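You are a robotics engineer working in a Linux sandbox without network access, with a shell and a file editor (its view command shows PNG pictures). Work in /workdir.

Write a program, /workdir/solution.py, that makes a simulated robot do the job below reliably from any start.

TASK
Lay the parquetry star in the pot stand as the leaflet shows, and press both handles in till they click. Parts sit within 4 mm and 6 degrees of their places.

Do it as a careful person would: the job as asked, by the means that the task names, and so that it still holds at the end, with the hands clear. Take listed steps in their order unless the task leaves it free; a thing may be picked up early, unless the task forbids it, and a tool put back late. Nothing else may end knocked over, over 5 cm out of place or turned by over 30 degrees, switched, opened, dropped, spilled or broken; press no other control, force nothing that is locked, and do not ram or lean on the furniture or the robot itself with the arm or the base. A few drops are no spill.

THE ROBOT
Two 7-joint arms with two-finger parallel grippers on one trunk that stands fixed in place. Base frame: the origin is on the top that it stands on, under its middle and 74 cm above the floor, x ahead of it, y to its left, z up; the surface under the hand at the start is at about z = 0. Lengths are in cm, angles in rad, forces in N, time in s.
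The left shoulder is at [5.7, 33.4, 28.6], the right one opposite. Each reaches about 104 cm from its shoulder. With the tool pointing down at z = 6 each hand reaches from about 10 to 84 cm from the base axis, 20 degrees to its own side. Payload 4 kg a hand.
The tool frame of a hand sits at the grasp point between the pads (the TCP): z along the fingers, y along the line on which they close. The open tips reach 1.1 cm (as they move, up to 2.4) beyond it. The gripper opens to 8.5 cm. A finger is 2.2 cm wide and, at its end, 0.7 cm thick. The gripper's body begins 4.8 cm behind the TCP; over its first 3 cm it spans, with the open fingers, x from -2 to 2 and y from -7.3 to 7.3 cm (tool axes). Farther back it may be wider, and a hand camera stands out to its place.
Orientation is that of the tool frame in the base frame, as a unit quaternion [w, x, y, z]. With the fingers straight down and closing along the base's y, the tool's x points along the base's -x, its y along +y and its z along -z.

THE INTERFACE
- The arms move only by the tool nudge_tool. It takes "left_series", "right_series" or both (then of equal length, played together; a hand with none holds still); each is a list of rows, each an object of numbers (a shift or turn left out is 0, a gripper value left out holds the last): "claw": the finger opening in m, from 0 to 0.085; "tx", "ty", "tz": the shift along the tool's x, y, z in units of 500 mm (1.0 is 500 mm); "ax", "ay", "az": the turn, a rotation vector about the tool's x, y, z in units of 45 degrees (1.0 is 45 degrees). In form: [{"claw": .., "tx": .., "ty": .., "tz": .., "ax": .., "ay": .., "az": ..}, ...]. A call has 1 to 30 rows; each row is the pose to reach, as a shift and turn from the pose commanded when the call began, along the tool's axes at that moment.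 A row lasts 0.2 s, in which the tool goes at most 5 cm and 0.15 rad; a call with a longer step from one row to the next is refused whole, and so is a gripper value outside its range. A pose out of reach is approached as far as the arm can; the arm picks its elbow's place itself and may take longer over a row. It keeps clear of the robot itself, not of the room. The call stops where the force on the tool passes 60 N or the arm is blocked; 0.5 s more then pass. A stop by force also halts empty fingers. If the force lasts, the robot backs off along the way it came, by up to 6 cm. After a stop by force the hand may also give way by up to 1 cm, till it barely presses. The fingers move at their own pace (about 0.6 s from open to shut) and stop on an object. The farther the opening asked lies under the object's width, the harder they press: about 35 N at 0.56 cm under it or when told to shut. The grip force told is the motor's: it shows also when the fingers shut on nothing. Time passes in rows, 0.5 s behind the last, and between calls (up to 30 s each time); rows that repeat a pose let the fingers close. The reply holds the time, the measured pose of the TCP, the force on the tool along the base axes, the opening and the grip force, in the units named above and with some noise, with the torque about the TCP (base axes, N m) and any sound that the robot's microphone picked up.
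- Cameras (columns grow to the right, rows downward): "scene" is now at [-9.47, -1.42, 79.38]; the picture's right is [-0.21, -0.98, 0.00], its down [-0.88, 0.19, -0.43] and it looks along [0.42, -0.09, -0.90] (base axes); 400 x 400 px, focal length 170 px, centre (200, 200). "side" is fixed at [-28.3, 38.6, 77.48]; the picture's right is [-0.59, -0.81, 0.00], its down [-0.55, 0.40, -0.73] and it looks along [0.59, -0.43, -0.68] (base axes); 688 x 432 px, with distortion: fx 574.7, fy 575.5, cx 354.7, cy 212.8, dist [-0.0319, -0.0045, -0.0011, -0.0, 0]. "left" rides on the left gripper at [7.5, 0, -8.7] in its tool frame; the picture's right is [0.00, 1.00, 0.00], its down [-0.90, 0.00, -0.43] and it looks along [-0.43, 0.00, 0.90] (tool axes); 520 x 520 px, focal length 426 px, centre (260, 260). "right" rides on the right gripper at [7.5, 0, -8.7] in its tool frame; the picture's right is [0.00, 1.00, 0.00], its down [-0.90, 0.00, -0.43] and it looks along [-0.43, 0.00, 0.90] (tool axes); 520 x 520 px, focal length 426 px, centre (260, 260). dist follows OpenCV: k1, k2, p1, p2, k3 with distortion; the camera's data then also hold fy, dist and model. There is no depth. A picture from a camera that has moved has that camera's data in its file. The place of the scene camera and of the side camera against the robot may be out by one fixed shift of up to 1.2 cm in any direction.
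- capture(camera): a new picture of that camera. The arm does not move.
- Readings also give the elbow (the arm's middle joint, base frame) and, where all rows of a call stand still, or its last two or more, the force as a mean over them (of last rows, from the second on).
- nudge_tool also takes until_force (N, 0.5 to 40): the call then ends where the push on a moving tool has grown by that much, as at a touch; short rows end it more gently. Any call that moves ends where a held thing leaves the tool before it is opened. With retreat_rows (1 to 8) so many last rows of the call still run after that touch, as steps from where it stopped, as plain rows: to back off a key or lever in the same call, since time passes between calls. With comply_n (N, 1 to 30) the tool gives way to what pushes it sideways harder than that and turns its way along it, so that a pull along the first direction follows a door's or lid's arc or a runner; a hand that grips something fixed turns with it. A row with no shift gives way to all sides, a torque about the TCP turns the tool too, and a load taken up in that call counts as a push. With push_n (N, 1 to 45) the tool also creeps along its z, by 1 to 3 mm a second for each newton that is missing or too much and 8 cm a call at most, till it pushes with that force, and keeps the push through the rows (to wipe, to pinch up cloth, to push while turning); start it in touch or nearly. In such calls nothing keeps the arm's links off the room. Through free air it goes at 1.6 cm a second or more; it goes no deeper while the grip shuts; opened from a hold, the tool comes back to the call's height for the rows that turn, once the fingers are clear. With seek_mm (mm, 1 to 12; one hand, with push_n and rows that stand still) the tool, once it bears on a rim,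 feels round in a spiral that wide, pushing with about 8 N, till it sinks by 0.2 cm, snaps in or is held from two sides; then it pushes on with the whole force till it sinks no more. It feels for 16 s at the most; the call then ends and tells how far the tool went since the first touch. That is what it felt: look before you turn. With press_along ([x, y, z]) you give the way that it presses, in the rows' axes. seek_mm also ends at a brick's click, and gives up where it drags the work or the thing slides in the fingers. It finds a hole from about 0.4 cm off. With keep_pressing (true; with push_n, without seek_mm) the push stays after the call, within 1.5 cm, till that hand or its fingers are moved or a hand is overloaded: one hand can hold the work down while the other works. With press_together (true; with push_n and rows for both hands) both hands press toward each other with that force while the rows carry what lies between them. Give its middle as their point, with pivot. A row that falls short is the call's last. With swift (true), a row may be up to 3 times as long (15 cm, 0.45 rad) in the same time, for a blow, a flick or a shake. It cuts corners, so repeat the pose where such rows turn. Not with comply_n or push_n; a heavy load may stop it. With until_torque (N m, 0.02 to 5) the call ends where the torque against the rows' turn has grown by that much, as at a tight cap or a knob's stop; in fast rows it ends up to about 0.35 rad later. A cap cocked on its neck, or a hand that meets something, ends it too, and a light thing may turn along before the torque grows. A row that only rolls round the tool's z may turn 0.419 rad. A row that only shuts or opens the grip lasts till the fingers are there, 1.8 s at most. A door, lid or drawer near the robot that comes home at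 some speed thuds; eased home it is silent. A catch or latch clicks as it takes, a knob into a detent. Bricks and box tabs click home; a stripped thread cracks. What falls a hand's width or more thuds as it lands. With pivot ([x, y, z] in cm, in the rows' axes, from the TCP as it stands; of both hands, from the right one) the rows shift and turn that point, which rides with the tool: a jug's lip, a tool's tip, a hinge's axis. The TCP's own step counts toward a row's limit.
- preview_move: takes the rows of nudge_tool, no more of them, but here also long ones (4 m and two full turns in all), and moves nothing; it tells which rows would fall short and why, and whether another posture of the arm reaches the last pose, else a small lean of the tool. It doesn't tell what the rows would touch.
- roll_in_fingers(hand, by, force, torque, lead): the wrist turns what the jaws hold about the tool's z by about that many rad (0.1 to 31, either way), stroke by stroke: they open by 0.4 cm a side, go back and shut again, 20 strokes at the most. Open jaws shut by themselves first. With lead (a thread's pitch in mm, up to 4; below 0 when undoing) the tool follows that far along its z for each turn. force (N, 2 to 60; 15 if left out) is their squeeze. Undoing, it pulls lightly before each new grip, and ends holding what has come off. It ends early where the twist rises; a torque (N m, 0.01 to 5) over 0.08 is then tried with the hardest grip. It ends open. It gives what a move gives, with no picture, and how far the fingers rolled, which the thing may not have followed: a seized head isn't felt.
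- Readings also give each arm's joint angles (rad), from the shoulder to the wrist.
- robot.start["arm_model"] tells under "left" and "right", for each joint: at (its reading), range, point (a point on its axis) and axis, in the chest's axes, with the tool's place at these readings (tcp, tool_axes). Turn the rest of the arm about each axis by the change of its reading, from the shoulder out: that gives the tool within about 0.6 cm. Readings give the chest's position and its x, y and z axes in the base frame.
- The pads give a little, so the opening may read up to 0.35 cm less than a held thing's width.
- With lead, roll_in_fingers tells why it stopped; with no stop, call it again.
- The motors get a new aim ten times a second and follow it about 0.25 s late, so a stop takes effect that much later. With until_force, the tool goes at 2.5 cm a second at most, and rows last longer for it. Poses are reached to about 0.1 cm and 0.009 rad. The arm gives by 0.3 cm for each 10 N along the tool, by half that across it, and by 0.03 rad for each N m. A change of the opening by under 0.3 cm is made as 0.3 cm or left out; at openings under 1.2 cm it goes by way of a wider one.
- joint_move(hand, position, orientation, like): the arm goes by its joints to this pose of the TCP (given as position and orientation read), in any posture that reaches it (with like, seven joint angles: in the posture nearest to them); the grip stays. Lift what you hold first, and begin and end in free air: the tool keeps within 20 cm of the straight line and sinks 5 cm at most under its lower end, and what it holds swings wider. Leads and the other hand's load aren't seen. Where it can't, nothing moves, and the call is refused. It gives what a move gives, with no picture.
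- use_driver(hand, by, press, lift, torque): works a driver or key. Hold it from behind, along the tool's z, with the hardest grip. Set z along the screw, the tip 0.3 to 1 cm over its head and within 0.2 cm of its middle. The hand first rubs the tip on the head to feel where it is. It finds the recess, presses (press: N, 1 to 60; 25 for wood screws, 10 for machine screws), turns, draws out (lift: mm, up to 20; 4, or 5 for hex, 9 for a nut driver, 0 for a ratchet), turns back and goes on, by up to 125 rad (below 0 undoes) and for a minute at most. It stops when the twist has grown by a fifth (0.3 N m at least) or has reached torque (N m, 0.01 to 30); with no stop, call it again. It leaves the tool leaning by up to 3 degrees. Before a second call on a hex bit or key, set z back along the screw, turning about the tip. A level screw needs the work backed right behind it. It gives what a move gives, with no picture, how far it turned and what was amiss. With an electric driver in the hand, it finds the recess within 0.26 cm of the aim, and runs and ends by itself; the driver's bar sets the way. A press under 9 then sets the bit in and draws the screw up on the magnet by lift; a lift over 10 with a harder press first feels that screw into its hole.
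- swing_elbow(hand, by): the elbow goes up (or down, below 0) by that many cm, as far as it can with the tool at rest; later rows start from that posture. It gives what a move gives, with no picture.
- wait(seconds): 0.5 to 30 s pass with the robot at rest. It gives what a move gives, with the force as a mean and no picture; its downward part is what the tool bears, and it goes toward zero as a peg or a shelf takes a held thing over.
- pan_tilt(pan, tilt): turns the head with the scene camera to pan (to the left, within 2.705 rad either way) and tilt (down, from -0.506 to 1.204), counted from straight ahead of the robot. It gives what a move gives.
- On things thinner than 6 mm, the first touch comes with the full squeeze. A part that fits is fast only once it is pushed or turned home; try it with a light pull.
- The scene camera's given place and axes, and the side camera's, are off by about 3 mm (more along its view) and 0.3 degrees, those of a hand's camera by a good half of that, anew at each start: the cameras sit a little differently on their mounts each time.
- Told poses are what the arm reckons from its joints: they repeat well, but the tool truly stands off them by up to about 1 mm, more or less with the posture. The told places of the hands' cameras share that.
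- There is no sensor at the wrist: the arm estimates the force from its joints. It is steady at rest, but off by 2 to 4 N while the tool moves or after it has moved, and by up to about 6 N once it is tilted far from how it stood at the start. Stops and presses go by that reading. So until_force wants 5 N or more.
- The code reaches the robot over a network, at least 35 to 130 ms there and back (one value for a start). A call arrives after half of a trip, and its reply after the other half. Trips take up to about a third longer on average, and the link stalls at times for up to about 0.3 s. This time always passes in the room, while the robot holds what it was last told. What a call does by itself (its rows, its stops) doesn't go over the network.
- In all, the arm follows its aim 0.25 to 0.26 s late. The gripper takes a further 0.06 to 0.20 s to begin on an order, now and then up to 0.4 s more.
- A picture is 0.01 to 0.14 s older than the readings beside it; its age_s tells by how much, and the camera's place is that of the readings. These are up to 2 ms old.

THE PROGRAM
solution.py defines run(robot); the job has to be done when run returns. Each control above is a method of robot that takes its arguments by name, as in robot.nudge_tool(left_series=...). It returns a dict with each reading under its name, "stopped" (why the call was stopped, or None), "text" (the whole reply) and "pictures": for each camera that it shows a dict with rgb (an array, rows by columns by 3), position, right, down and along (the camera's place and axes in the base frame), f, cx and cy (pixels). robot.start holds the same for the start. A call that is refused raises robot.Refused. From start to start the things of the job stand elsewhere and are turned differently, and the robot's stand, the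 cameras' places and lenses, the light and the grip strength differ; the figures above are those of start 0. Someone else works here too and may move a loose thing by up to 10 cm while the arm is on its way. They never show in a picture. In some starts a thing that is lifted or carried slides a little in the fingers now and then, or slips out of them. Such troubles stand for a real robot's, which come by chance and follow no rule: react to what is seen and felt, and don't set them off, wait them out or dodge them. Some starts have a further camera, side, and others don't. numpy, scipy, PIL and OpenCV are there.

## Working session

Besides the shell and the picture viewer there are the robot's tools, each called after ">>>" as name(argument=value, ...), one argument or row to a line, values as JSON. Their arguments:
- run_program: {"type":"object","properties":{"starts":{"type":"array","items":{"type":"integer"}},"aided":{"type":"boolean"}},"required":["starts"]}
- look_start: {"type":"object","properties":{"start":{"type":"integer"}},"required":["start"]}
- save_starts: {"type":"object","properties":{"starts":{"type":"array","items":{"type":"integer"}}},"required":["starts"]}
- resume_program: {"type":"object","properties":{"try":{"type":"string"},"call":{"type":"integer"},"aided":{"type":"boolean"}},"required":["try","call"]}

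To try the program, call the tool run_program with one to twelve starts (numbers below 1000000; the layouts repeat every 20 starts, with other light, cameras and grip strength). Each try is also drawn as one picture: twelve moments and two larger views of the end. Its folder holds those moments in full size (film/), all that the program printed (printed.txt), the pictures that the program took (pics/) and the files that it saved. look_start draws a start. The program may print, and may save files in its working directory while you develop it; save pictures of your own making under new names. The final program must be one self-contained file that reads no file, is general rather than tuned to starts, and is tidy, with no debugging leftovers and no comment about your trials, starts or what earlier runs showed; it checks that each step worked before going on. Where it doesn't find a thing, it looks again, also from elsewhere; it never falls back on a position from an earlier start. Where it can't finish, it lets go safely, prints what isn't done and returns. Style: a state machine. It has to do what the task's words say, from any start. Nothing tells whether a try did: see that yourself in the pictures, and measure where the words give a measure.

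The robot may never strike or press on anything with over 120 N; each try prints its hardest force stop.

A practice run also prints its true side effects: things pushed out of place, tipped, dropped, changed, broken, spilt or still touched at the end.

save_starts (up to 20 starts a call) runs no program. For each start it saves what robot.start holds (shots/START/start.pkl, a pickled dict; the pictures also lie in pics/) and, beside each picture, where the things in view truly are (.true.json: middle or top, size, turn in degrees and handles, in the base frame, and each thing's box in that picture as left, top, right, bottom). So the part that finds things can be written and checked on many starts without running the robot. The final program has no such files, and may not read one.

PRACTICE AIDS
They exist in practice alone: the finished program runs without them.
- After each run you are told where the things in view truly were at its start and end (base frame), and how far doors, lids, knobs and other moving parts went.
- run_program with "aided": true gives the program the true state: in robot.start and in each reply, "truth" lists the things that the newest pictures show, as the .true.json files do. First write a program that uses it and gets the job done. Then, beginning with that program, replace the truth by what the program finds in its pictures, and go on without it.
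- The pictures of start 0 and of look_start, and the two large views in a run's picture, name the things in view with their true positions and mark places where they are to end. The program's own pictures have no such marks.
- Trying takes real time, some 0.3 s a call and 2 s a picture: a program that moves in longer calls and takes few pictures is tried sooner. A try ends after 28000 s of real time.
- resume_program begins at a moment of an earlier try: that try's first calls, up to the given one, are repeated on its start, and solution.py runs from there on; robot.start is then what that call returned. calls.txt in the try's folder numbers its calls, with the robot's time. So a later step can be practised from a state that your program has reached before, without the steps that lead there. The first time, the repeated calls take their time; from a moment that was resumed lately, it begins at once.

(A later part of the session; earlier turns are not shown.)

>>> run_program(
  starts=[6000,6001,6002,6003,6004,6005,6006,6007,6008,6009],
)

```text
start 6000: the program ran to its end; ended at 875 s after 619 calls; force stops 0; side effects: none; picture: runs/046_start6000/film.png
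truly, at the start (base frame, cm): cream diamond middle [32.0, 19.3, 1.6], turned 24.0 degrees; black diamond middle [26.6, 11.5, 1.6], turned -18.0 degrees; cream diamond middle [23.2, -28.7, 1.6], turned -14.0 degrees; black diamond middle [32.0, -22.1, 1.6], turned 24.0 degrees; cream diamond middle [40.8, 11.5, 1.6], turned -8.0 degrees; black diamond middle [42.0, -31.0, 1.6], turned -164.0 degrees; red diamond middle [43.5, 28.6, 1.6], turned -171.0 degrees; red diamond middle [23.2, 21.4, 1.6], turned -170.0 degrees; red diamond middle [40.8, 18.7, 1.6], turned -8.0 degrees; red diamond middle [23.2, -21.5, 1.6], turned -14.0 degrees; red diamond middle [44.5, -22.9, 1.6], turned -121.0 degrees; red diamond middle [32.0, -29.3, 1.6], turned 24.0 degrees; bar handle middle [32.1, 31.8, 1.2], turned 111.0 degrees; bar handle middle [29.3, -47.8, 0.6], turned -20.0 degrees; pot stand middle [32.0, -5.0, 1.8], turned -90.0 degrees; parquetry project board middle [32.0, -5.0, 1.2], turned -90.0 degrees
truly, at the end (base frame, cm): cream diamond middle [28.9, -3.2, 2.6], turned -30.0 degrees; black diamond middle [31.9, -1.3, 2.6], turned -90.0 degrees; cream diamond middle [32.0, -8.6, 2.6], turned -90.0 degrees; black diamond middle [28.9, -6.8, 2.6], turned 30.0 degrees; cream diamond middle [35.0, -3.1, 2.6], turned 30.0 degrees; black diamond middle [35.1, -6.9, 2.6], turned 150.0 degrees; red diamond middle [38.1, -4.9, 2.6], turned 90.0 degrees; red diamond middle [28.8, 0.5, 2.6], turned -150.0 degrees; red diamond middle [35.2, 0.4, 2.6], turned -30.0 degrees; red diamond middle [28.9, -10.4, 2.6], turned -30.0 degrees; red diamond middle [35.1, -10.5, 2.6], turned -150.0 degrees; red diamond middle [25.8, -5.0, 2.6], turned 90.0 degrees; bar handle middle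 [32.0, 4.8, 3.8], turned 90.0 degrees; bar handle middle [32.0, -14.8, 3.8], turned 90.0 degrees
The star is laid and both handles have clicked.

start 6001: the program ran to its end; ended at 1038 s after 717 calls; force stops 0; side effects: none; picture: runs/046_start6001/film.png
truly, at the start (base frame, cm): cream diamond middle [43.6, 35.2, 0.7], turned -73.0 degrees; black diamond middle [23.2, 11.5, 1.6], turned -14.0 degrees; cream diamond middle [23.2, -28.7, 1.6], turned -14.0 degrees; black diamond middle [32.0, -22.1, 1.6], turned 24.0 degrees; cream diamond middle [46.4, 8.6, 1.3], turned -88.0 degrees; black diamond middle [42.4, -31.5, 1.6], turned 94.0 degrees; red diamond middle [32.0, 12.1, 1.6], turned 24.0 degrees; red diamond middle [23.2, 18.7, 1.6], turned -14.0 degrees; red diamond middle [40.8, 18.7, 1.6], turned -8.0 degrees; red diamond middle [18.6, -7.6, 1.6], turned -94.0 degrees; red diamond middle [41.7, -21.6, 1.6], turned 126.0 degrees; red diamond middle [32.0, -29.3, 1.6], turned 24.0 degrees; bar handle middle [43.9, 24.7, 1.5], turned -70.0 degrees; bar handle middle [29.0, -42.1, 1.2], turned -138.0 degrees; parquetry leaflet middle [59.8, -7.5, 13.3], turned -91.0 degrees; pot stand middle [32.0, -5.0, 1.8], turned -90.0 degrees
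truly, at the end (base frame, cm): cream diamond middle [35.2, -3.1, 2.6], turned -151.0 degrees; black diamond middle [32.0, -1.3, 2.6], turned -90.0 degrees; cream diamond middle [32.1, -8.6, 2.6], turned -90.0 degrees; black diamond middle [35.1, -6.7, 2.6], turned -30.0 degrees; cream diamond middle [28.9, -3.1, 2.6], turned 150.0 degrees; black diamond middle [28.9, -6.8, 2.6], turned -149.0 degrees; red diamond middle [35.1, 0.5, 2.6], turned -30.0 degrees; red diamond middle [28.9, 0.5, 2.6], turned 30.0 degrees; red diamond middle [38.3, -5.1, 2.6], turned 90.0 degrees; red diamond middle [25.8, -5.0, 2.6], turned -89.0 degrees; red diamond middle [35.2, -10.4, 2.6], turned -150.0 degrees; red diamond middle [28.9, -10.4, 2.6], turned -29.0 degrees; bar handle middle [32.0, 4.8, 3.8], turned -90.0 degrees; bar handle middle [32.0, -14.8, 3.8], turned 90.0 degrees
The star is laid and both handles have clicked.

start 6002: the program ran to its end; ended at 911 s after 650 calls; force stops 0; side effects: none; picture: runs/046_start6002/film.png
truly, at the start (base frame, cm): cream diamond middle [27.0, 19.3, 1.6], turned 24.0 degrees; black diamond middle [16.0, 12.1, 1.6], turned 109.0 degrees; cream diamond middle [18.2, -28.7, 1.6], turned -14.0 degrees; black diamond middle [27.0, -22.1, 1.6], turned 24.0 degrees; cream diamond middle [39.2, 17.0, 1.6], turned 10.0 degrees; black diamond middle [35.8, -28.7, 1.6], turned -8.0 degrees; red diamond middle [46.1, 25.0, 0.7], turned -165.0 degrees; red diamond middle [16.1, 21.4, 1.6], turned -93.0 degrees; red diamond middle [31.7, 32.7, 1.1], turned 112.0 degrees; red diamond middle [18.2, -21.5, 1.6], turned -14.0 degrees; red diamond middle [35.8, -21.5, 1.6], turned -8.0 degrees; red diamond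 middle [27.0, -29.3, 1.6], turned 24.0 degrees; bar handle middle [34.6, 25.4, 1.5], turned 82.0 degrees; bar handle middle [26.8, -41.2, 1.3], turned -65.0 degrees; parquetry leaflet middle [55.2, -9.1, 13.3], turned -87.0 degrees; pot stand middle [27.0, -5.0, 1.8], turned -90.0 degrees
truly, at the end (base frame, cm): cream diamond middle [23.9, -3.2, 2.6], turned -30.0 degrees; black diamond middle [27.0, -1.4, 2.6], turned 90.0 degrees; cream diamond middle [27.0, -8.6, 2.6], turned -90.0 degrees; black diamond middle [30.1, -6.8, 2.6], turned -30.0 degrees; cream diamond middle [30.1, -3.2, 2.6], turned 30.0 degrees; black diamond middle [23.9, -6.8, 2.6], turned 30.0 degrees; red diamond middle [30.1, 0.4, 2.6], turned 150.0 degrees; red diamond middle [33.3, -5.1, 2.6], turned -90.0 degrees; red diamond middle [23.9, 0.4, 2.6], turned 30.0 degrees; red diamond middle [20.8, -4.9, 2.6], turned -90.0 degrees; red diamond middle [30.1, -10.4, 2.6], turned 30.0 degrees; red diamond middle [23.9, -10.4, 2.6], turned -30.0 degrees; bar handle middle [27.0, 4.8, 3.8], turned -90.0 degrees; bar handle middle [27.0, -14.8, 3.8], turned 90.0 degrees
The star is laid and both handles have clicked.

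start 6003: the program ran to its end; ended at 883 s after 640 calls; force stops 0; side effects: none; picture: runs/046_start6003/film.png
truly, at the start (base frame, cm): cream diamond middle [32.0, 19.3, 1.6], turned 24.0 degrees; black diamond middle [23.2, 11.5, 1.6], turned -14.0 degrees; cream diamond middle [23.2, -28.7, 1.6], turned -14.0 degrees; black diamond middle [32.0, -22.1, 1.6], turned 24.0 degrees; cream diamond middle [40.8, 11.5, 1.6], turned -8.0 degrees; black diamond middle [40.8, -28.7, 1.6], turned -8.0 degrees; red diamond middle [32.0, 12.1, 1.6], turned 24.0 degrees; red diamond middle [23.2, 18.7, 1.6], turned -14.0 degrees; red diamond middle [40.8, 18.7, 1.6], turned -8.0 degrees; red diamond middle [23.2, -21.5, 1.6], turned -14.0 degrees; red diamond middle [41.5, -21.0, 1.6], turned -153.0 degrees; red diamond middle [32.0, -29.3, 1.6], turned 24.0 degrees; bar handle middle [40.9, 29.2, 1.5], turned -129.0 degrees; bar handle middle [30.6, -45.2, 0.6], turned 169.0 degrees; parquetry leaflet middle [59.4, -12.7, 13.3], turned -90.0 degrees; pot stand middle [32.0, -5.0, 1.8], turned -90.0 degrees
truly, at the end (base frame, cm): cream diamond middle [28.9, -3.3, 2.6], turned -30.0 degrees; black diamond middle [32.0, -1.4, 2.6], turned -90.0 degrees; cream diamond middle [32.0, -8.7, 2.6], turned -90.0 degrees; black diamond middle [35.1, -6.8, 2.6], turned -30.0 degrees; cream diamond middle [35.1, -3.2, 2.6], turned 30.0 degrees; black diamond middle [28.9, -6.9, 2.6], turned 29.0 degrees; red diamond middle [28.9, 0.4, 2.6], turned 30.0 degrees; red diamond middle [25.8, -5.1, 2.6], turned 89.0 degrees; red diamond middle [35.2, 0.4, 2.6], turned -29.0 degrees; red diamond middle [28.9, -10.5, 2.6], turned -30.0 degrees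; red diamond middle [35.2, -10.4, 2.6], turned -150.0 degrees; red diamond middle [38.3, -5.1, 2.6], turned 91.0 degrees; bar handle middle [32.0, 4.8, 3.8], turned -90.0 degrees; bar handle middle [32.0, -14.8, 3.8], turned 90.0 degrees
The star is laid and both handles have clicked.

start 6004: the program ran to its end; ended at 1090 s after 770 calls; force stops 0; side effects: none; picture: runs/046_start6004/film.png
truly, at the start (base frame, cm): cream diamond middle [32.0, 14.3, 1.6], turned 24.0 degrees; black diamond middle [23.2, 6.5, 1.6], turned -14.0 degrees; cream diamond middle [23.2, -33.7, 1.6], turned -14.0 degrees; black diamond middle [32.0, -27.1, 1.6], turned 24.0 degrees; cream diamond middle [40.8, 6.5, 1.6], turned -8.0 degrees; black diamond middle [45.8, -34.6, 1.5], turned 79.0 degrees; red diamond middle [32.0, 7.1, 1.6], turned 24.0 degrees; red diamond middle [23.2, 13.7, 1.6], turned -14.0 degrees; red diamond middle [43.3, 15.6, 1.6], turned 139.0 degrees; red diamond middle [23.2, -26.5, 1.6], turned -14.0 degrees; red diamond middle [40.8, -26.5, 1.6], turned -8.0 degrees; red diamond middle [32.4, -36.4, 1.6], turned 12.0 degrees; bar handle middle [33.5, 29.5, 0.6], turned 160.0 degrees; bar handle middle [32.0, -47.5, 1.1], turned -61.0 degrees; pot stand middle [32.0, -10.0, 1.8], turned -90.0 degrees; parquetry leaflet middle [61.7, -8.7, 13.3], turned -88.0 degrees
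truly, at the end (base frame, cm): cream diamond middle [28.9, -8.1, 2.6], turned -30.0 degrees; black diamond middle [32.1, -6.4, 2.6], turned -90.0 degrees; cream diamond middle [32.1, -13.6, 2.6], turned -90.0 degrees; black diamond middle [29.0, -11.8, 2.6], turned 30.0 degrees; cream diamond middle [35.1, -8.2, 2.6], turned 30.0 degrees; black diamond middle [35.2, -11.8, 2.6], turned -30.0 degrees; red diamond middle [35.2, -4.6, 2.6], turned -30.0 degrees; red diamond middle [28.9, -4.5, 2.6], turned 30.0 degrees; red diamond middle [38.3, -10.1, 2.6], turned 90.0 degrees; red diamond middle [29.0, -15.5, 2.6], turned -30.0 degrees; red diamond middle [35.2, -15.4, 2.6], turned 30.0 degrees; red diamond middle [25.9, -10.0, 2.6], turned 90.0 degrees; bar handle middle [32.0, -0.2, 3.8], turned -90.0 degrees; bar handle middle [32.0, -19.8, 3.8], turned 90.0 degrees
The star is laid and both handles have clicked.

start 6005: the program ran to its end; ended at 1002 s after 714 calls; force stops 0; side effects: none; picture: runs/046_start6005/film.png
truly, at the start (base frame, cm): cream diamond middle [33.1, 25.3, 1.6], turned 74.0 degrees; black diamond middle [23.2, 16.5, 1.6], turned -14.0 degrees; cream diamond middle [23.2, -23.7, 1.6], turned -14.0 degrees; black diamond middle [32.0, -17.1, 1.6], turned 24.0 degrees; cream diamond middle [37.9, 15.2, 1.6], turned -9.0 degrees; black diamond middle [42.2, -26.8, 1.6], turned -55.0 degrees; red diamond middle [33.4, 39.3, 0.7], turned 164.0 degrees; red diamond middle [23.5, 25.6, 1.6], turned -100.0 degrees; red diamond middle [40.5, 26.7, 1.6], turned 113.0 degrees; red diamond middle [23.2, -16.5, 1.6], turned -14.0 degrees; red diamond middle [42.8, -16.3, 1.6], turned 20.0 degrees; red diamond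 middle [32.0, -24.3, 1.6], turned 24.0 degrees; bar handle middle [50.5, 25.2, 0.6], turned 70.0 degrees; bar handle middle [38.5, -36.4, 1.2], turned -65.0 degrees; parquetry leaflet middle [59.7, -2.5, 13.3], turned -87.0 degrees; pot stand middle [32.0, 0.0, 1.8], turned -90.0 degrees
truly, at the end (base frame, cm): cream diamond middle [28.9, 1.9, 2.6], turned -31.0 degrees; black diamond middle [32.1, 3.6, 2.6], turned 89.0 degrees; cream diamond middle [32.1, -3.6, 2.6], turned -91.0 degrees; black diamond middle [29.0, -1.8, 2.6], turned -151.0 degrees; cream diamond middle [35.1, 1.8, 2.6], turned 29.0 degrees; black diamond middle [35.2, -1.8, 2.6], turned -31.0 degrees; red diamond middle [25.8, 0.1, 2.6], turned 89.0 degrees; red diamond middle [28.9, 5.5, 2.6], turned -151.0 degrees; red diamond middle [35.2, 5.4, 2.6], turned 149.0 degrees; red diamond middle [28.8, -5.4, 2.6], turned -31.0 degrees; red diamond middle [35.1, -5.5, 2.6], turned 29.0 degrees; red diamond middle [38.3, 0.1, 2.6], turned 89.0 degrees; bar handle middle [32.0, 9.8, 3.8], turned -90.0 degrees; bar handle middle [32.0, -9.8, 3.8], turned -90.0 degrees
The star is laid and both handles have clicked.

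start 6006: the program ran to its end; ended at 1103 s after 746 calls; force stops 0; side effects: none; picture: runs/046_start6006/film.png
truly, at the start (base frame, cm): cream diamond middle [31.4, 27.6, 0.7], turned -83.0 degrees; black diamond middle [18.2, 1.5, 1.6], turned -14.0 degrees; cream diamond middle [18.2, -38.7, 1.6], turned -14.0 degrees; black diamond middle [27.0, -32.1, 1.6], turned 24.0 degrees; cream diamond middle [38.3, 2.0, 1.6], turned 127.0 degrees; black diamond middle [35.8, -38.7, 1.6], turned -8.0 degrees; red diamond middle [27.0, 2.1, 1.6], turned 24.0 degrees; red diamond middle [18.2, 8.7, 1.6], turned -14.0 degrees; red diamond middle [38.3, 18.2, 1.6], turned 174.0 degrees; red diamond middle [18.2, -31.5, 1.6], turned -14.0 degrees; red diamond middle [35.8, -31.5, 1.6], turned -8.0 degrees; red diamond middle [27.0, -39.3, 1.6], turned 24.0 degrees; bar handle middle [45.0, 11.3, 0.6], turned -106.0 degrees; bar handle middle [29.7, -52.7, 0.9], turned -56.0 degrees; parquetry leaflet middle [54.5, -15.0, 13.3], turned -90.0 degrees; pot stand middle [27.0, -15.0, 1.8], turned -90.0 degrees
truly, at the end (base frame, cm): cream diamond middle [23.9, -13.3, 2.6], turned 150.0 degrees; black diamond middle [26.9, -11.3, 2.6], turned -90.0 degrees; cream diamond middle [27.0, -18.6, 2.6], turned -90.0 degrees; black diamond middle [23.8, -16.9, 2.6], turned 30.0 degrees; cream diamond middle [30.1, -13.2, 2.6], turned 30.0 degrees; black diamond middle [30.2, -16.8, 2.6], turned -30.0 degrees; red diamond middle [20.7, -15.0, 2.6], turned 90.0 degrees; red diamond middle [23.8, -9.5, 2.6], turned 30.0 degrees; red diamond middle [23.9, -20.5, 2.6], turned 151.0 degrees; red diamond middle [33.3, -14.9, 2.6], turned -90.0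 degrees; red diamond middle [30.1, -20.4, 2.6], turned 30.0 degrees; red diamond middle [30.0, -9.5, 2.6], turned 150.0 degrees; bar handle middle [27.0, -24.8, 3.8], turned 90.0 degrees; bar handle middle [27.0, -5.2, 3.8], turned 90.0 degrees
The star is laid and both handles have clicked.

start 6007: the program ran to its end; ended at 1021 s after 721 calls; force stops 0; side effects: none; picture: runs/046_start6007/film.png
truly, at the start (base frame, cm): cream diamond middle [31.7, 30.6, 0.7], turned -9.0 degrees; black diamond middle [23.2, 6.5, 1.6], turned -14.0 degrees; cream diamond middle [23.2, -33.7, 1.6], turned -14.0 degrees; black diamond middle [32.0, -27.1, 1.6], turned 24.0 degrees; cream diamond middle [46.1, 2.5, 1.3], turned 86.0 degrees; black diamond middle [40.8, -33.7, 1.6], turned -8.0 degrees; red diamond middle [33.7, 11.7, 1.6], turned -46.0 degrees; red diamond middle [23.2, 13.7, 1.6], turned -14.0 degrees; red diamond middle [42.7, 15.1, 1.6], turned -130.0 degrees; red diamond middle [23.2, -26.5, 1.6], turned -14.0 degrees; red diamond middle [43.5, -26.1, 1.6], turned 74.0 degrees; red diamond middle [32.0, -34.3, 1.6], turned 24.0 degrees; bar handle middle [40.5, 25.1, 1.2], turned 40.0 degrees; bar handle middle [39.3, -44.5, 1.7], turned -88.0 degrees; parquetry leaflet middle [61.6, -5.3, 13.3], turned -89.0 degrees; pot stand middle [32.0, -10.0, 1.8], turned -90.0 degrees
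truly, at the end (base frame, cm): cream diamond middle [28.9, -8.2, 2.6], turned -30.0 degrees; black diamond middle [32.0, -6.4, 2.6], turned -90.0 degrees; cream diamond middle [32.0, -13.7, 2.6], turned -90.0 degrees; black diamond middle [28.9, -11.8, 2.6], turned 30.0 degrees; cream diamond middle [35.1, -8.2, 2.6], turned 30.0 degrees; black diamond middle [35.1, -11.9, 2.6], turned -30.0 degrees; red diamond middle [35.2, -4.6, 2.6], turned -30.0 degrees; red diamond middle [25.8, -10.0, 2.6], turned 90.0 degrees; red diamond middle [29.0, -4.5, 2.6], turned -150.0 degrees; red diamond middle [28.9, -15.4, 2.6], turned -29.0 degrees; red diamond middle [35.2, -15.4, 2.6], turned 30.0 degrees; red diamond middle [38.2, -10.1, 2.6], turned 89.0 degrees; bar handle middle [32.0, -0.2, 3.8], turned 90.0 degrees; bar handle middle [32.0, -19.8, 3.8], turned 90.0 degrees
The star is laid and both handles have clicked.

start 6008: the program ran to its end; ended at 919 s after 633 calls; force stops 0; side effects: none; picture: runs/046_start6008/film.png
truly, at the start (base frame, cm): cream diamond middle [41.8, 18.7, 1.6], turned 171.0 degrees; black diamond middle [23.2, 11.5, 1.6], turned -14.0 degrees; cream diamond middle [23.2, -28.7, 1.6], turned -14.0 degrees; black diamond middle [32.0, -22.1, 1.6], turned 24.0 degrees; cream diamond middle [40.8, 11.5, 1.6], turned -8.0 degrees; black diamond middle [41.9, -31.5, 1.6], turned -92.0 degrees; red diamond middle [32.0, 12.1, 1.6], turned 24.0 degrees; red diamond middle [23.2, 18.7, 1.6], turned -14.0 degrees; red diamond middle [38.1, 38.5, 0.7], turned -67.0 degrees; red diamond middle [20.8, -21.6, 1.6], turned 165.0 degrees; red diamond middle [40.8, -21.5, 1.6], turned -8.0 degrees; red diamond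 middle [32.0, -29.3, 1.6], turned 24.0 degrees; bar handle middle [46.4, 26.1, 1.2], turned -19.0 degrees; bar handle middle [34.1, -41.3, 1.0], turned -91.0 degrees; parquetry leaflet middle [59.3, -12.0, 13.3], turned -96.0 degrees; pot stand middle [32.0, -5.0, 1.8], turned -90.0 degrees
truly, at the end (base frame, cm): cream diamond middle [28.9, -3.2, 2.6], turned 150.0 degrees; black diamond middle [32.0, -1.3, 2.6], turned -90.0 degrees; cream diamond middle [32.0, -8.7, 2.6], turned -90.0 degrees; black diamond middle [28.9, -6.9, 2.6], turned 30.0 degrees; cream diamond middle [35.0, -3.1, 2.6], turned 30.0 degrees; black diamond middle [35.1, -6.9, 2.6], turned -30.0 degrees; red diamond middle [35.2, 0.5, 2.6], turned -30.0 degrees; red diamond middle [28.8, 0.5, 2.6], turned 30.0 degrees; red diamond middle [38.2, -5.0, 2.6], turned -91.0 degrees; red diamond middle [28.9, -10.5, 2.6], turned 151.0 degrees; red diamond middle [35.1, -10.5, 2.6], turned 30.0 degrees; red diamond middle [25.9, -5.0, 2.6], turned 90.0 degrees; bar handle middle [32.0, 4.8, 3.8], turned -90.0 degrees; bar handle middle [32.0, -14.8, 3.8], turned 90.0 degrees
The star is laid and both handles have clicked.

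start 6009: the program ran to its end; ended at 941 s after 652 calls; force stops 0; side effects: none; picture: runs/046_start6009/film.png
truly, at the start (base frame, cm): cream diamond middle [40.8, 31.7, 1.6], turned 121.0 degrees; black diamond middle [24.7, 22.4, 1.6], turned 165.0 degrees; cream diamond middle [23.2, -18.7, 1.6], turned -14.0 degrees; black diamond middle [32.0, -12.1, 1.6], turned 24.0 degrees; cream diamond middle [44.3, 20.1, 1.6], turned -7.0 degrees; black diamond middle [40.8, -18.7, 1.6], turned -8.0 degrees; red diamond middle [35.5, 21.8, 1.6], turned -135.0 degrees; red diamond middle [18.9, 28.9, 1.6], turned 179.0 degrees; red diamond middle [41.9, 41.5, 1.3], turned 86.0 degrees; red diamond middle [23.2, -11.5, 1.6], turned -14.0 degrees; red diamond middle [40.8, -11.5, 1.6], turned -8.0 degrees; red diamond middle [32.0, -19.3, 1.6], turned 24.0 degrees; bar handle middle [32.1, 41.0, 1.1], turned 63.0 degrees; bar handle middle [28.3, -29.7, 1.6], turned -90.0 degrees; pot stand middle [32.0, 5.0, 1.8], turned -90.0 degrees; parquetry project board middle [32.0, 5.0, 1.2], turned -90.0 degrees
truly, at the end (base frame, cm): cream diamond middle [28.9, 6.7, 2.6], turned 150.0 degrees; black diamond middle [32.0, 8.6, 2.6], turned -91.0 degrees; cream diamond middle [32.0, 1.4, 2.6], turned -91.0 degrees; black diamond middle [28.9, 3.2, 2.6], turned 30.0 degrees; cream diamond middle [35.1, 6.8, 2.6], turned 30.0 degrees; black diamond middle [35.1, 3.2, 2.6], turned -31.0 degrees; red diamond middle [35.1, 10.4, 2.6], turned 149.0 degrees; red diamond middle [38.2, 5.0, 2.6], turned -90.0 degrees; red diamond middle [28.8, 10.4, 2.6], turned 30.0 degrees; red diamond middle [25.7, 4.9, 2.6], turned 90.0 degrees; red diamond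 middle [35.1, -0.4, 2.6], turned 29.0 degrees; red diamond middle [28.9, -0.4, 2.6], turned -30.0 degrees; bar handle middle [32.0, 14.8, 3.8], turned -90.0 degrees; bar handle middle [32.0, -4.8, 3.8], turned 90.0 degrees
The star is laid and both handles have clicked.
```

View /workdir/runs/046_start6000/film.png

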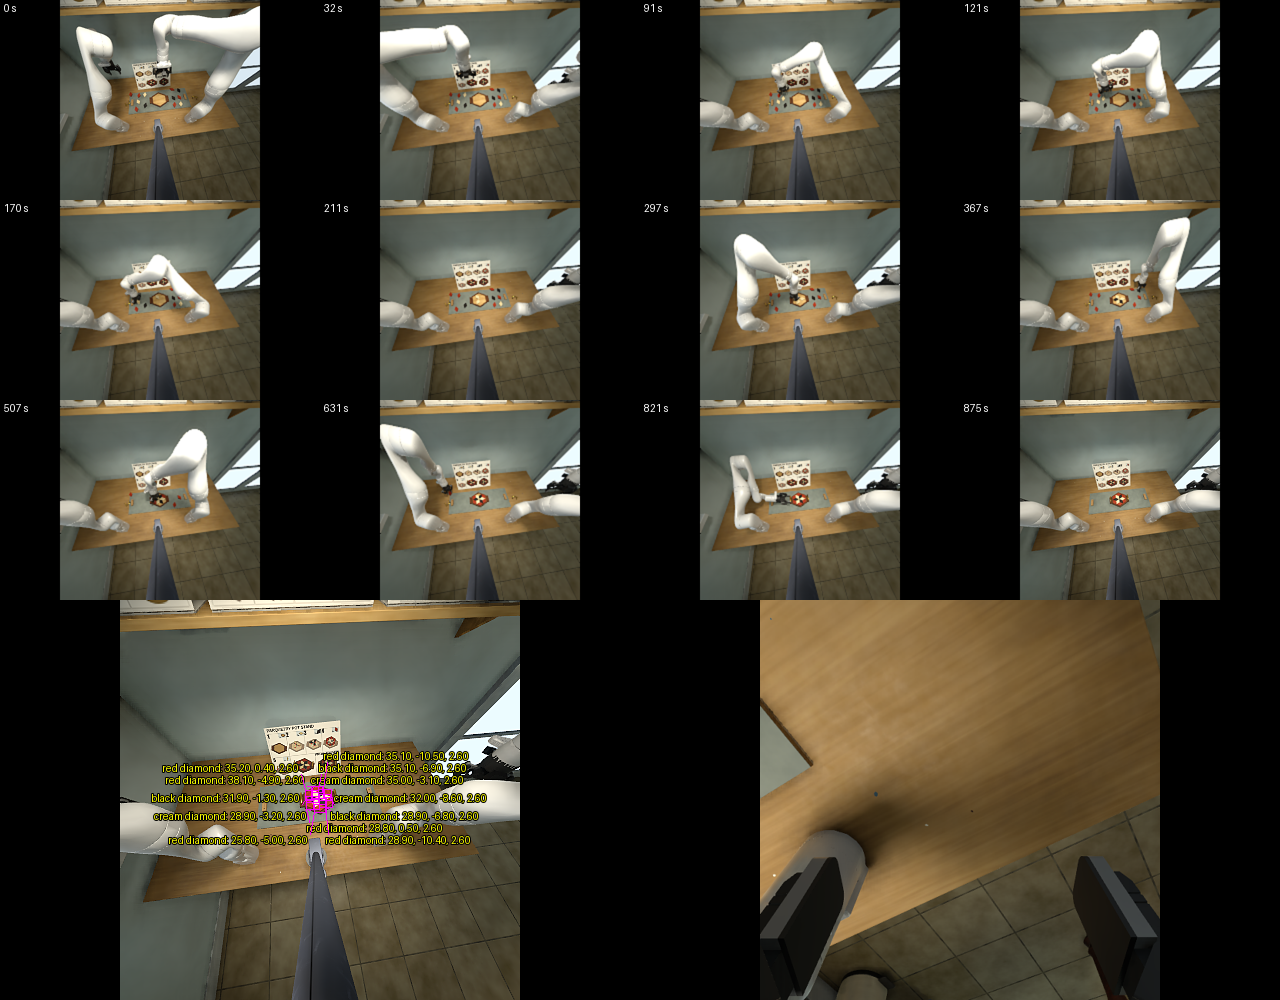

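>>> run_program(
  starts=[6010,6011,6012,6013,6014,6015,6016,6017,6018,6019],
)

```text
start 6010: the program ran to its end; ended at 883 s after 625 calls; force stops 0; side effects: none; picture: runs/047_start6010/film.png
truly, at the start (base frame, cm): cream diamond middle [32.0, 14.3, 1.6], turned 24.0 degrees; black diamond middle [23.2, 6.5, 1.6], turned -14.0 degrees; cream diamond middle [23.2, -33.7, 1.6], turned -14.0 degrees; black diamond middle [32.0, -27.1, 1.6], turned 24.0 degrees; cream diamond middle [40.8, 6.5, 1.6], turned -8.0 degrees; black diamond middle [40.8, -33.7, 1.6], turned -8.0 degrees; red diamond middle [32.0, 7.1, 1.6], turned 24.0 degrees; red diamond middle [18.0, 13.7, 1.4], turned -173.0 degrees; red diamond middle [40.8, 13.7, 1.6], turned -8.0 degrees; red diamond middle [23.2, -26.5, 1.6], turned -14.0 degrees; red diamond middle [40.8, -26.5, 1.6], turned -8.0 degrees; red diamond middle [32.0, -34.3, 1.6], turned 24.0 degrees; bar handle middle [36.7, 26.6, 1.1], turned 106.0 degrees; bar handle middle [33.9, -45.2, 1.3], turned -84.0 degrees; parquetry leaflet middle [61.2, -3.8, 13.3], turned -89.0 degrees; pot stand middle [32.0, -10.0, 1.8], turned -90.0 degrees
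truly, at the end (base frame, cm): cream diamond middle [28.9, -7.9, 2.6], turned -30.0 degrees; black diamond middle [32.1, -6.2, 2.6], turned -90.0 degrees; cream diamond middle [32.1, -13.4, 2.6], turned -90.0 degrees; black diamond middle [35.2, -11.6, 2.6], turned 150.0 degrees; cream diamond middle [35.2, -7.9, 2.6], turned 30.0 degrees; black diamond middle [29.0, -11.6, 2.6], turned 30.0 degrees; red diamond middle [35.1, -4.3, 2.6], turned -30.0 degrees; red diamond middle [25.9, -9.8, 2.6], turned 90.0 degrees; red diamond middle [29.0, -4.3, 2.6], turned 30.0 degrees; red diamond middle [29.0, -15.2, 2.6], turned -30.0 degrees; red diamond middle [35.2, -15.2, 2.6], turned 30.0 degrees; red diamond middle [38.4, -9.7, 2.6], turned 91.0 degrees; bar handle middle [32.0, 0.1, 3.8], turned -90.0 degrees; bar handle middle [32.1, -19.5, 3.8], turned 90.0 degrees
The star is laid and both handles have clicked.

start 6011: the program ran to its end; ended at 874 s after 609 calls; force stops 0; side effects: none; picture: runs/047_start6011/film.png
truly, at the start (base frame, cm): cream diamond middle [32.0, 19.3, 1.6], turned 24.0 degrees; black diamond middle [23.2, 11.5, 1.6], turned -14.0 degrees; cream diamond middle [23.2, -28.7, 1.6], turned -14.0 degrees; black diamond middle [32.0, -22.1, 1.6], turned 24.0 degrees; cream diamond middle [41.6, 12.5, 1.6], turned 99.0 degrees; black diamond middle [40.8, -28.7, 1.6], turned -8.0 degrees; red diamond middle [32.0, 12.1, 1.6], turned 24.0 degrees; red diamond middle [18.9, 20.0, 1.6], turned 39.0 degrees; red diamond middle [44.3, 23.7, 1.6], turned -51.0 degrees; red diamond middle [23.2, -21.5, 1.6], turned -14.0 degrees; red diamond middle [40.8, -21.5, 1.6], turned -8.0 degrees; red diamond middle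 [32.0, -29.3, 1.6], turned 24.0 degrees; bar handle middle [35.0, 30.5, 1.3], turned 79.0 degrees; bar handle middle [39.3, -35.9, 1.5], turned -171.0 degrees; parquetry leaflet middle [59.7, -4.8, 13.3], turned -96.0 degrees; pot stand middle [32.0, -5.0, 1.8], turned -90.0 degrees
truly, at the end (base frame, cm): cream diamond middle [28.8, -3.2, 2.6], turned -30.0 degrees; black diamond middle [31.9, -1.3, 2.6], turned -90.0 degrees; cream diamond middle [32.0, -8.6, 2.6], turned -90.0 degrees; black diamond middle [28.9, -6.8, 2.6], turned 30.0 degrees; cream diamond middle [35.0, -3.2, 2.6], turned 30.0 degrees; black diamond middle [35.1, -6.9, 2.6], turned -30.0 degrees; red diamond middle [28.8, 0.5, 2.6], turned 30.0 degrees; red diamond middle [25.7, -5.1, 2.6], turned 90.0 degrees; red diamond middle [35.2, 0.4, 2.6], turned -30.0 degrees; red diamond middle [28.8, -10.4, 2.6], turned -31.0 degrees; red diamond middle [35.2, -10.4, 2.6], turned 30.0 degrees; red diamond middle [38.2, -4.9, 2.6], turned 90.0 degrees; bar handle middle [32.0, 4.8, 3.8], turned -90.0 degrees; bar handle middle [32.0, -14.8, 3.8], turned 90.0 degrees
The star is laid and both handles have clicked.

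start 6012: the program ran to its end; ended at 2058 s after 1422 calls; force stops 0; side effects: none; picture: runs/047_start6012/film.png
truly, at the start (base frame, cm): cream diamond middle [27.0, 19.3, 1.6], turned 24.0 degrees; black diamond middle [18.2, 11.5, 1.6], turned -14.0 degrees; cream diamond middle [18.2, -28.7, 1.6], turned -14.0 degrees; black diamond middle [27.0, -22.1, 1.6], turned 24.0 degrees; cream diamond middle [39.7, 15.7, 1.6], turned -130.0 degrees; black diamond middle [35.8, -28.7, 1.6], turned -8.0 degrees; red diamond middle [27.0, 12.1, 1.6], turned 24.0 degrees; red diamond middle [18.2, 18.7, 1.6], turned -14.0 degrees; red diamond middle [41.6, 24.5, 1.3], turned 146.0 degrees; red diamond middle [18.2, -21.5, 1.6], turned -14.0 degrees; red diamond middle [35.8, -21.5, 1.6], turned -8.0 degrees; red diamond middle [27.0, -29.3, 1.6], turned 24.0 degrees; bar handle middle [33.9, 26.8, 1.5], turned 4.0 degrees; bar handle middle [36.5, -36.8, 1.5], turned -179.0 degrees; parquetry leaflet middle [55.6, -6.7, 13.3], turned -87.0 degrees; pot stand middle [27.0, -5.0, 1.8], turned -90.0 degrees
truly, at the end (base frame, cm): cream diamond middle [23.8, -3.2, 2.6], turned -30.0 degrees; black diamond middle [26.9, -1.4, 2.6], turned 90.0 degrees; cream diamond middle [26.9, -8.7, 2.6], turned -90.0 degrees; black diamond middle [23.8, -6.8, 2.6], turned 30.0 degrees; cream diamond middle [30.0, -3.3, 2.6], turned -150.0 degrees; black diamond middle [30.0, -6.9, 2.6], turned -30.0 degrees; red diamond middle [23.9, 0.5, 2.6], turned 30.0 degrees; red diamond middle [30.1, 0.5, 2.6], turned 151.0 degrees; red diamond middle [33.3, -5.0, 2.6], turned 90.0 degrees; red diamond middle [20.7, -5.0, 2.6], turned -90.0 degrees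; red diamond middle [30.1, -10.5, 2.6], turned 30.0 degrees; red diamond middle [23.8, -10.5, 2.6], turned -30.0 degrees; bar handle middle [27.0, 4.8, 3.8], turned -90.0 degrees; bar handle middle [24.3, -23.0, 1.5], turned 0.0 degrees
Not done: 1 handle not in place

start 6013: the program ran to its end; ended at 1033 s after 724 calls; force stops 0; side effects: none; picture: runs/047_start6013/film.png
truly, at the start (base frame, cm): cream diamond middle [41.8, 19.0, 1.6], turned -17.0 degrees; black diamond middle [23.2, 6.5, 1.6], turned -14.0 degrees; cream diamond middle [23.2, -33.7, 1.6], turned -14.0 degrees; black diamond middle [32.0, -27.1, 1.6], turned 24.0 degrees; cream diamond middle [40.8, 6.5, 1.6], turned -8.0 degrees; black diamond middle [40.8, -33.7, 1.6], turned -8.0 degrees; red diamond middle [32.0, 7.1, 1.6], turned 24.0 degrees; red diamond middle [19.3, 16.2, 1.6], turned 93.0 degrees; red diamond middle [35.2, 28.1, 1.1], turned -92.0 degrees; red diamond middle [23.2, -26.5, 1.6], turned -14.0 degrees; red diamond middle [40.8, -26.5, 1.6], turned -8.0 degrees; red diamond middle [32.0, -34.3, 1.6], turned 24.0 degrees; bar handle middle [33.1, 16.7, 1.5], turned -164.0 degrees; bar handle middle [22.8, -46.3, 1.2], turned -102.0 degrees; parquetry leaflet middle [58.8, -18.0, 13.3], turned -94.0 degrees; pot stand middle [32.0, -10.0, 1.8], turned -90.0 degrees
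truly, at the end (base frame, cm): cream diamond middle [28.9, -8.1, 2.6], turned -30.0 degrees; black diamond middle [32.0, -6.3, 2.6], turned -90.0 degrees; cream diamond middle [32.0, -13.6, 2.6], turned -90.0 degrees; black diamond middle [29.0, -11.8, 2.6], turned 30.0 degrees; cream diamond middle [35.1, -8.2, 2.6], turned 30.0 degrees; black diamond middle [35.2, -11.8, 2.6], turned -30.0 degrees; red diamond middle [35.2, -4.5, 2.6], turned -30.0 degrees; red diamond middle [28.8, -4.5, 2.6], turned 31.0 degrees; red diamond middle [38.2, -9.9, 2.6], turned -90.0 degrees; red diamond middle [28.8, -15.4, 2.6], turned -30.0 degrees; red diamond middle [35.1, -15.4, 2.6], turned 30.0 degrees; red diamond middle [25.8, -10.0, 2.6], turned 90.0 degrees; bar handle middle [32.0, -0.2, 3.8], turned -90.0 degrees; bar handle middle [32.0, -19.8, 3.8], turned 90.0 degrees
The star is laid and both handles have clicked.

start 6014: the program ran to its end; ended at 921 s after 685 calls; force stops 0; side effects: none; picture: runs/047_start6014/film.png
truly, at the start (base frame, cm): cream diamond middle [35.9, 27.1, 1.2], turned 73.0 degrees; black diamond middle [27.9, 8.0, 1.6], turned 101.0 degrees; cream diamond middle [23.2, -33.7, 1.6], turned -14.0 degrees; black diamond middle [32.0, -27.1, 1.6], turned 24.0 degrees; cream diamond middle [45.1, 6.2, 1.6], turned 90.0 degrees; black diamond middle [45.0, -35.4, 1.6], turned -11.0 degrees; red diamond middle [46.0, 14.4, 1.4], turned -89.0 degrees; red diamond middle [26.1, 16.4, 1.6], turned 13.0 degrees; red diamond middle [38.0, 14.6, 1.6], turned -164.0 degrees; red diamond middle [23.2, -26.5, 1.6], turned -14.0 degrees; red diamond middle [40.8, -26.5, 1.6], turned -8.0 degrees; red diamond middle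 [32.0, -34.3, 1.6], turned 24.0 degrees; bar handle middle [32.0, 21.2, 3.5], turned -90.0 degrees; bar handle middle [23.1, -46.1, 1.0], turned -91.0 degrees; parquetry leaflet middle [60.3, -7.0, 13.3], turned -91.0 degrees; pot stand middle [32.0, -10.0, 1.8], turned -90.0 degrees
truly, at the end (base frame, cm): cream diamond middle [29.0, -8.1, 2.6], turned -30.0 degrees; black diamond middle [32.1, -6.3, 2.6], turned 90.0 degrees; cream diamond middle [32.0, -13.7, 2.6], turned -90.0 degrees; black diamond middle [28.9, -11.8, 2.6], turned 30.0 degrees; cream diamond middle [35.0, -8.3, 2.6], turned 30.0 degrees; black diamond middle [35.1, -11.9, 2.6], turned -30.0 degrees; red diamond middle [38.3, -10.0, 2.6], turned 90.0 degrees; red diamond middle [28.8, -4.6, 2.6], turned 30.0 degrees; red diamond middle [35.2, -4.5, 2.6], turned 150.0 degrees; red diamond middle [28.9, -15.4, 2.6], turned -30.0 degrees; red diamond middle [35.2, -15.4, 2.6], turned 30.0 degrees; red diamond middle [25.7, -10.0, 2.6], turned 90.0 degrees; bar handle middle [32.0, -0.2, 3.8], turned -90.0 degrees; bar handle middle [32.0, -19.8, 3.8], turned 90.0 degrees
The star is laid and both handles have clicked.

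start 6015: the program ran to its end; ended at 1092 s after 756 calls; force stops 0; side effects: none; picture: runs/047_start6015/film.png
truly, at the start (base frame, cm): cream diamond middle [32.0, 14.3, 1.6], turned 24.0 degrees; black diamond middle [23.2, 6.5, 1.6], turned -14.0 degrees; cream diamond middle [23.2, -33.7, 1.6], turned -14.0 degrees; black diamond middle [32.0, -27.1, 1.6], turned 24.0 degrees; cream diamond middle [40.8, 6.5, 1.6], turned -8.0 degrees; black diamond middle [43.7, -36.9, 1.6], turned 97.0 degrees; red diamond middle [32.0, 7.1, 1.6], turned 24.0 degrees; red diamond middle [23.2, 13.7, 1.6], turned -14.0 degrees; red diamond middle [43.5, 23.8, 1.6], turned 41.0 degrees; red diamond middle [23.2, -26.5, 1.6], turned -14.0 degrees; red diamond middle [40.8, -26.5, 1.6], turned -8.0 degrees; red diamond middle [32.0, -34.3, 1.6], turned 24.0 degrees; bar handle middle [34.2, 25.2, 1.3], turned 90.0 degrees; bar handle middle [40.0, -45.5, 1.1], turned -122.0 degrees; parquetry leaflet middle [59.9, -9.4, 13.3], turned -85.0 degrees; pot stand middle [32.0, -10.0, 1.8], turned -90.0 degrees
truly, at the end (base frame, cm): cream diamond middle [29.0, -8.1, 2.6], turned -30.0 degrees; black diamond middle [32.1, -6.4, 2.6], turned -90.0 degrees; cream diamond middle [32.1, -13.5, 2.6], turned -90.0 degrees; black diamond middle [35.2, -11.8, 2.6], turned 150.0 degrees; cream diamond middle [35.2, -8.2, 2.6], turned 30.0 degrees; black diamond middle [28.9, -11.8, 2.6], turned -150.0 degrees; red diamond middle [28.9, -4.5, 2.6], turned 30.0 degrees; red diamond middle [35.2, -4.5, 2.6], turned -30.0 degrees; red diamond middle [38.3, -10.0, 2.6], turned 91.0 degrees; red diamond middle [29.0, -15.4, 2.6], turned -30.0 degrees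; red diamond middle [35.2, -15.4, 2.6], turned 30.0 degrees; red diamond middle [25.8, -10.0, 2.6], turned 89.0 degrees; bar handle middle [32.0, -0.2, 3.8], turned 90.0 degrees; bar handle middle [32.0, -19.8, 3.8], turned 90.0 degrees
The star is laid and both handles have clicked.

start 6016: the program ran to its end; ended at 848 s after 639 calls; force stops 0; side effects: none; picture: runs/047_start6016/film.png
truly, at the start (base frame, cm): cream diamond middle [32.0, 24.3, 1.6], turned 24.0 degrees; black diamond middle [23.2, 16.5, 1.6], turned -14.0 degrees; cream diamond middle [23.2, -23.7, 1.6], turned -14.0 degrees; black diamond middle [32.0, -17.1, 1.6], turned 24.0 degrees; cream diamond middle [40.8, 16.5, 1.6], turned -8.0 degrees; black diamond middle [44.6, -25.5, 1.6], turned 157.0 degrees; red diamond middle [32.0, 17.1, 1.6], turned 24.0 degrees; red diamond middle [20.2, 24.8, 1.6], turned -64.0 degrees; red diamond middle [32.6, 38.5, 0.7], turned -17.0 degrees; red diamond middle [17.9, -3.6, 1.4], turned -101.0 degrees; red diamond middle [40.8, -16.5, 1.6], turned -8.0 degrees; red diamond middle [32.0, -24.3, 1.6], turned 24.0 degrees; bar handle middle [40.9, 32.5, 1.5], turned -68.0 degrees; bar handle middle [37.9, -44.1, 0.6], turned -95.0 degrees; pot stand middle [32.0, 0.0, 1.8], turned -90.0 degrees; parquetry project board middle [32.0, 0.0, 1.2], turned -90.0 degrees
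truly, at the end (base frame, cm): cream diamond middle [28.9, 1.9, 2.6], turned -30.0 degrees; black diamond middle [32.0, 3.7, 2.6], turned 90.0 degrees; cream diamond middle [32.0, -3.6, 2.6], turned -90.0 degrees; black diamond middle [28.9, -1.9, 2.6], turned 30.0 degrees; cream diamond middle [35.1, 1.8, 2.6], turned 30.0 degrees; black diamond middle [35.1, -1.8, 2.6], turned 150.0 degrees; red diamond middle [28.8, 5.5, 2.6], turned 30.0 degrees; red diamond middle [35.1, 5.5, 2.6], turned -30.0 degrees; red diamond middle [38.2, 0.1, 2.6], turned -90.0 degrees; red diamond middle [25.8, 0.0, 2.6], turned -91.0 degrees; red diamond middle [35.2, -5.4, 2.6], turned 30.0 degrees; red diamond middle [29.0, -5.5, 2.6], turned -31.0 degrees; bar handle middle [32.0, 9.8, 3.8], turned -90.0 degrees; bar handle middle [32.0, -9.8, 3.8], turned 90.0 degrees
The star is laid and both handles have clicked.

start 6017: the program ran to its end; ended at 1495 s after 1003 calls; force stops 0; side effects: none; picture: runs/047_start6017/film.png
truly, at the start (base frame, cm): cream diamond middle [35.2, 38.2, 0.7], turned -178.0 degrees; black diamond middle [22.7, 25.7, 1.6], turned 31.0 degrees; cream diamond middle [23.2, -23.7, 1.6], turned -14.0 degrees; black diamond middle [32.0, -17.1, 1.6], turned 24.0 degrees; cream diamond middle [40.8, 16.5, 1.6], turned -8.0 degrees; black diamond middle [43.0, -24.0, 1.6], turned -92.0 degrees; red diamond middle [32.0, 17.1, 1.6], turned 24.0 degrees; red diamond middle [17.9, 3.7, 1.4], turned -79.0 degrees; red diamond middle [42.5, 24.7, 1.6], turned 156.0 degrees; red diamond middle [23.2, -16.5, 1.6], turned -14.0 degrees; red diamond middle [40.8, -16.5, 1.6], turned -8.0 degrees; red diamond middle [32.0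, -24.3, 1.6], turned 24.0 degrees; bar handle middle [32.0, 31.2, 3.5], turned -90.0 degrees; bar handle middle [31.4, -36.4, 0.9], turned -89.0 degrees; pot stand middle [32.0, 0.0, 1.8], turned -90.0 degrees; parquetry project board middle [32.0, 0.0, 1.2], turned -90.0 degrees
truly, at the end (base frame, cm): cream diamond middle [28.8, 1.9, 2.6], turned 150.0 degrees; black diamond middle [32.0, 3.7, 2.6], turned 90.0 degrees; cream diamond middle [32.0, -3.6, 2.6], turned 90.0 degrees; black diamond middle [35.1, -1.8, 2.6], turned -30.0 degrees; cream diamond middle [35.1, 1.8, 2.6], turned 30.0 degrees; black diamond middle [28.9, -1.7, 2.6], turned -150.0 degrees; red diamond middle [35.1, 5.4, 2.6], turned -29.0 degrees; red diamond middle [25.8, 0.0, 2.6], turned -90.0 degrees; red diamond middle [28.9, 5.5, 2.6], turned -150.0 degrees; red diamond middle [28.8, -5.3, 2.6], turned -30.0 degrees; red diamond middle [35.1, -5.5, 2.6], turned 29.0 degrees; red diamond middle [38.2, 0.0, 2.6], turned 91.0 degrees; bar handle middle [32.0, 9.8, 3.8], turned -90.0 degrees; bar handle middle [32.0, -9.8, 3.8], turned 90.0 degrees
The star is laid and both handles have clicked.

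start 6018: the program ran to its end; ended at 1006 s after 636 calls; force stops 0; side effects: none; picture: runs/047_start6018/film.png
truly, at the start (base frame, cm): cream diamond middle [27.1, 27.6, 1.2], turned 97.0 degrees; black diamond middle [15.9, 5.8, 1.6], turned -153.0 degrees; cream diamond middle [18.2, -33.7, 1.6], turned -14.0 degrees; black diamond middle [27.0, -27.1, 1.6], turned 24.0 degrees; cream diamond middle [35.8, 6.5, 1.6], turned -8.0 degrees; black diamond middle [35.8, -33.7, 1.6], turned -8.0 degrees; red diamond middle [27.0, 7.1, 1.6], turned 24.0 degrees; red diamond middle [18.2, 13.7, 1.6], turned -14.0 degrees; red diamond middle [38.7, 21.1, 1.6], turned -63.0 degrees; red diamond middle [18.2, -26.5, 1.6], turned -14.0 degrees; red diamond middle [35.8, -26.5, 1.6], turned -8.0 degrees; red diamond middle [27.0, -34.3, 1.6], turned 24.0 degrees; bar handle middle [32.6, 24.0, 1.5], turned -150.0 degrees; bar handle middle [34.3, -41.7, 1.5], turned 54.0 degrees; parquetry leaflet middle [54.0, -9.3, 13.3], turned -96.0 degrees; pot stand middle [27.0, -10.0, 1.8], turned -90.0 degrees
truly, at the end (base frame, cm): cream diamond middle [23.8, -8.3, 2.6], turned -31.0 degrees; black diamond middle [15.9, 5.8, 1.6], turned -153.0 degrees; cream diamond middle [18.2, -33.7, 1.6], turned -14.0 degrees; black diamond middle [27.0, -27.1, 1.6], turned 24.0 degrees; cream diamond middle [30.1, -8.2, 2.6], turned 30.0 degrees; black diamond middle [35.8, -33.7, 1.6], turned -8.0 degrees; red diamond middle [27.0, 7.1, 1.6], turned 24.0 degrees; red diamond middle [18.2, 13.7, 1.6], turned -14.0 degrees; red diamond middle [38.7, 21.1, 1.6], turned -63.0 degrees; red diamond middle [18.2, -26.5, 1.6], turned -14.0 degrees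; red diamond middle [35.8, -26.5, 1.6], turned -8.0 degrees; red diamond middle [27.0, -34.3, 1.6], turned 24.0 degrees; bar handle middle [32.6, 24.0, 1.5], turned -150.0 degrees; bar handle middle [34.3, -41.7, 1.5], turned 54.0 degrees
Not done: 1 cream not in place; 3 black not in place; 6 red not in place; 2 handle not in place

start 6019: the program ran to its end; ended at 896 s after 631 calls; force stops 0; side effects: none; picture: runs/047_start6019/film.png
truly, at the start (base frame, cm): cream diamond middle [32.0, 24.3, 1.6], turned 24.0 degrees; black diamond middle [23.2, 16.5, 1.6], turned -14.0 degrees; cream diamond middle [23.2, -23.7, 1.6], turned -14.0 degrees; black diamond middle [32.0, -17.1, 1.6], turned 24.0 degrees; cream diamond middle [40.8, 16.5, 1.6], turned -8.0 degrees; black diamond middle [45.3, -26.4, 1.6], turned 70.0 degrees; red diamond middle [32.0, 17.1, 1.6], turned 24.0 degrees; red diamond middle [23.8, 26.9, 1.6], turned 69.0 degrees; red diamond middle [49.6, 22.7, 0.7], turned 168.0 degrees; red diamond middle [23.2, -16.5, 1.6], turned -14.0 degrees; red diamond middle [40.8, -16.5, 1.6], turned -8.0 degrees; red diamond middle [36.2, -24.6, 1.6], turned -11.0 degrees; bar handle middle [39.2, 37.7, 1.1], turned 145.0 degrees; bar handle middle [47.0, -40.7, 0.6], turned -176.0 degrees; pot stand middle [32.0, 0.0, 1.8], turned -90.0 degrees; parquetry project board middle [32.0, 0.0, 1.2], turned -90.0 degrees
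truly, at the end (base frame, cm): cream diamond middle [28.9, 1.8, 2.6], turned -31.0 degrees; black diamond middle [31.9, 3.7, 2.6], turned 89.0 degrees; cream diamond middle [32.0, -3.6, 2.6], turned -90.0 degrees; black diamond middle [28.9, -1.8, 2.6], turned 30.0 degrees; cream diamond middle [35.0, 1.8, 2.6], turned 29.0 degrees; black diamond middle [35.2, -1.9, 2.6], turned 150.0 degrees; red diamond middle [28.8, 5.5, 2.6], turned 29.0 degrees; red diamond middle [35.2, 5.4, 2.6], turned 150.0 degrees; red diamond middle [38.2, 0.2, 2.6], turned 89.0 degrees; red diamond middle [25.8, 0.0, 2.6], turned -90.0 degrees; red diamond middle [35.2, -5.4, 2.6], turned 30.0 degrees; red diamond middle [28.8, -5.4, 2.6], turned -30.0 degrees; bar handle middle [32.0, -9.8, 3.8], turned 90.0 degrees; bar handle middle [32.0, 9.8, 3.8], turned -90.0 degrees
The star is laid and both handles have clicked.
```

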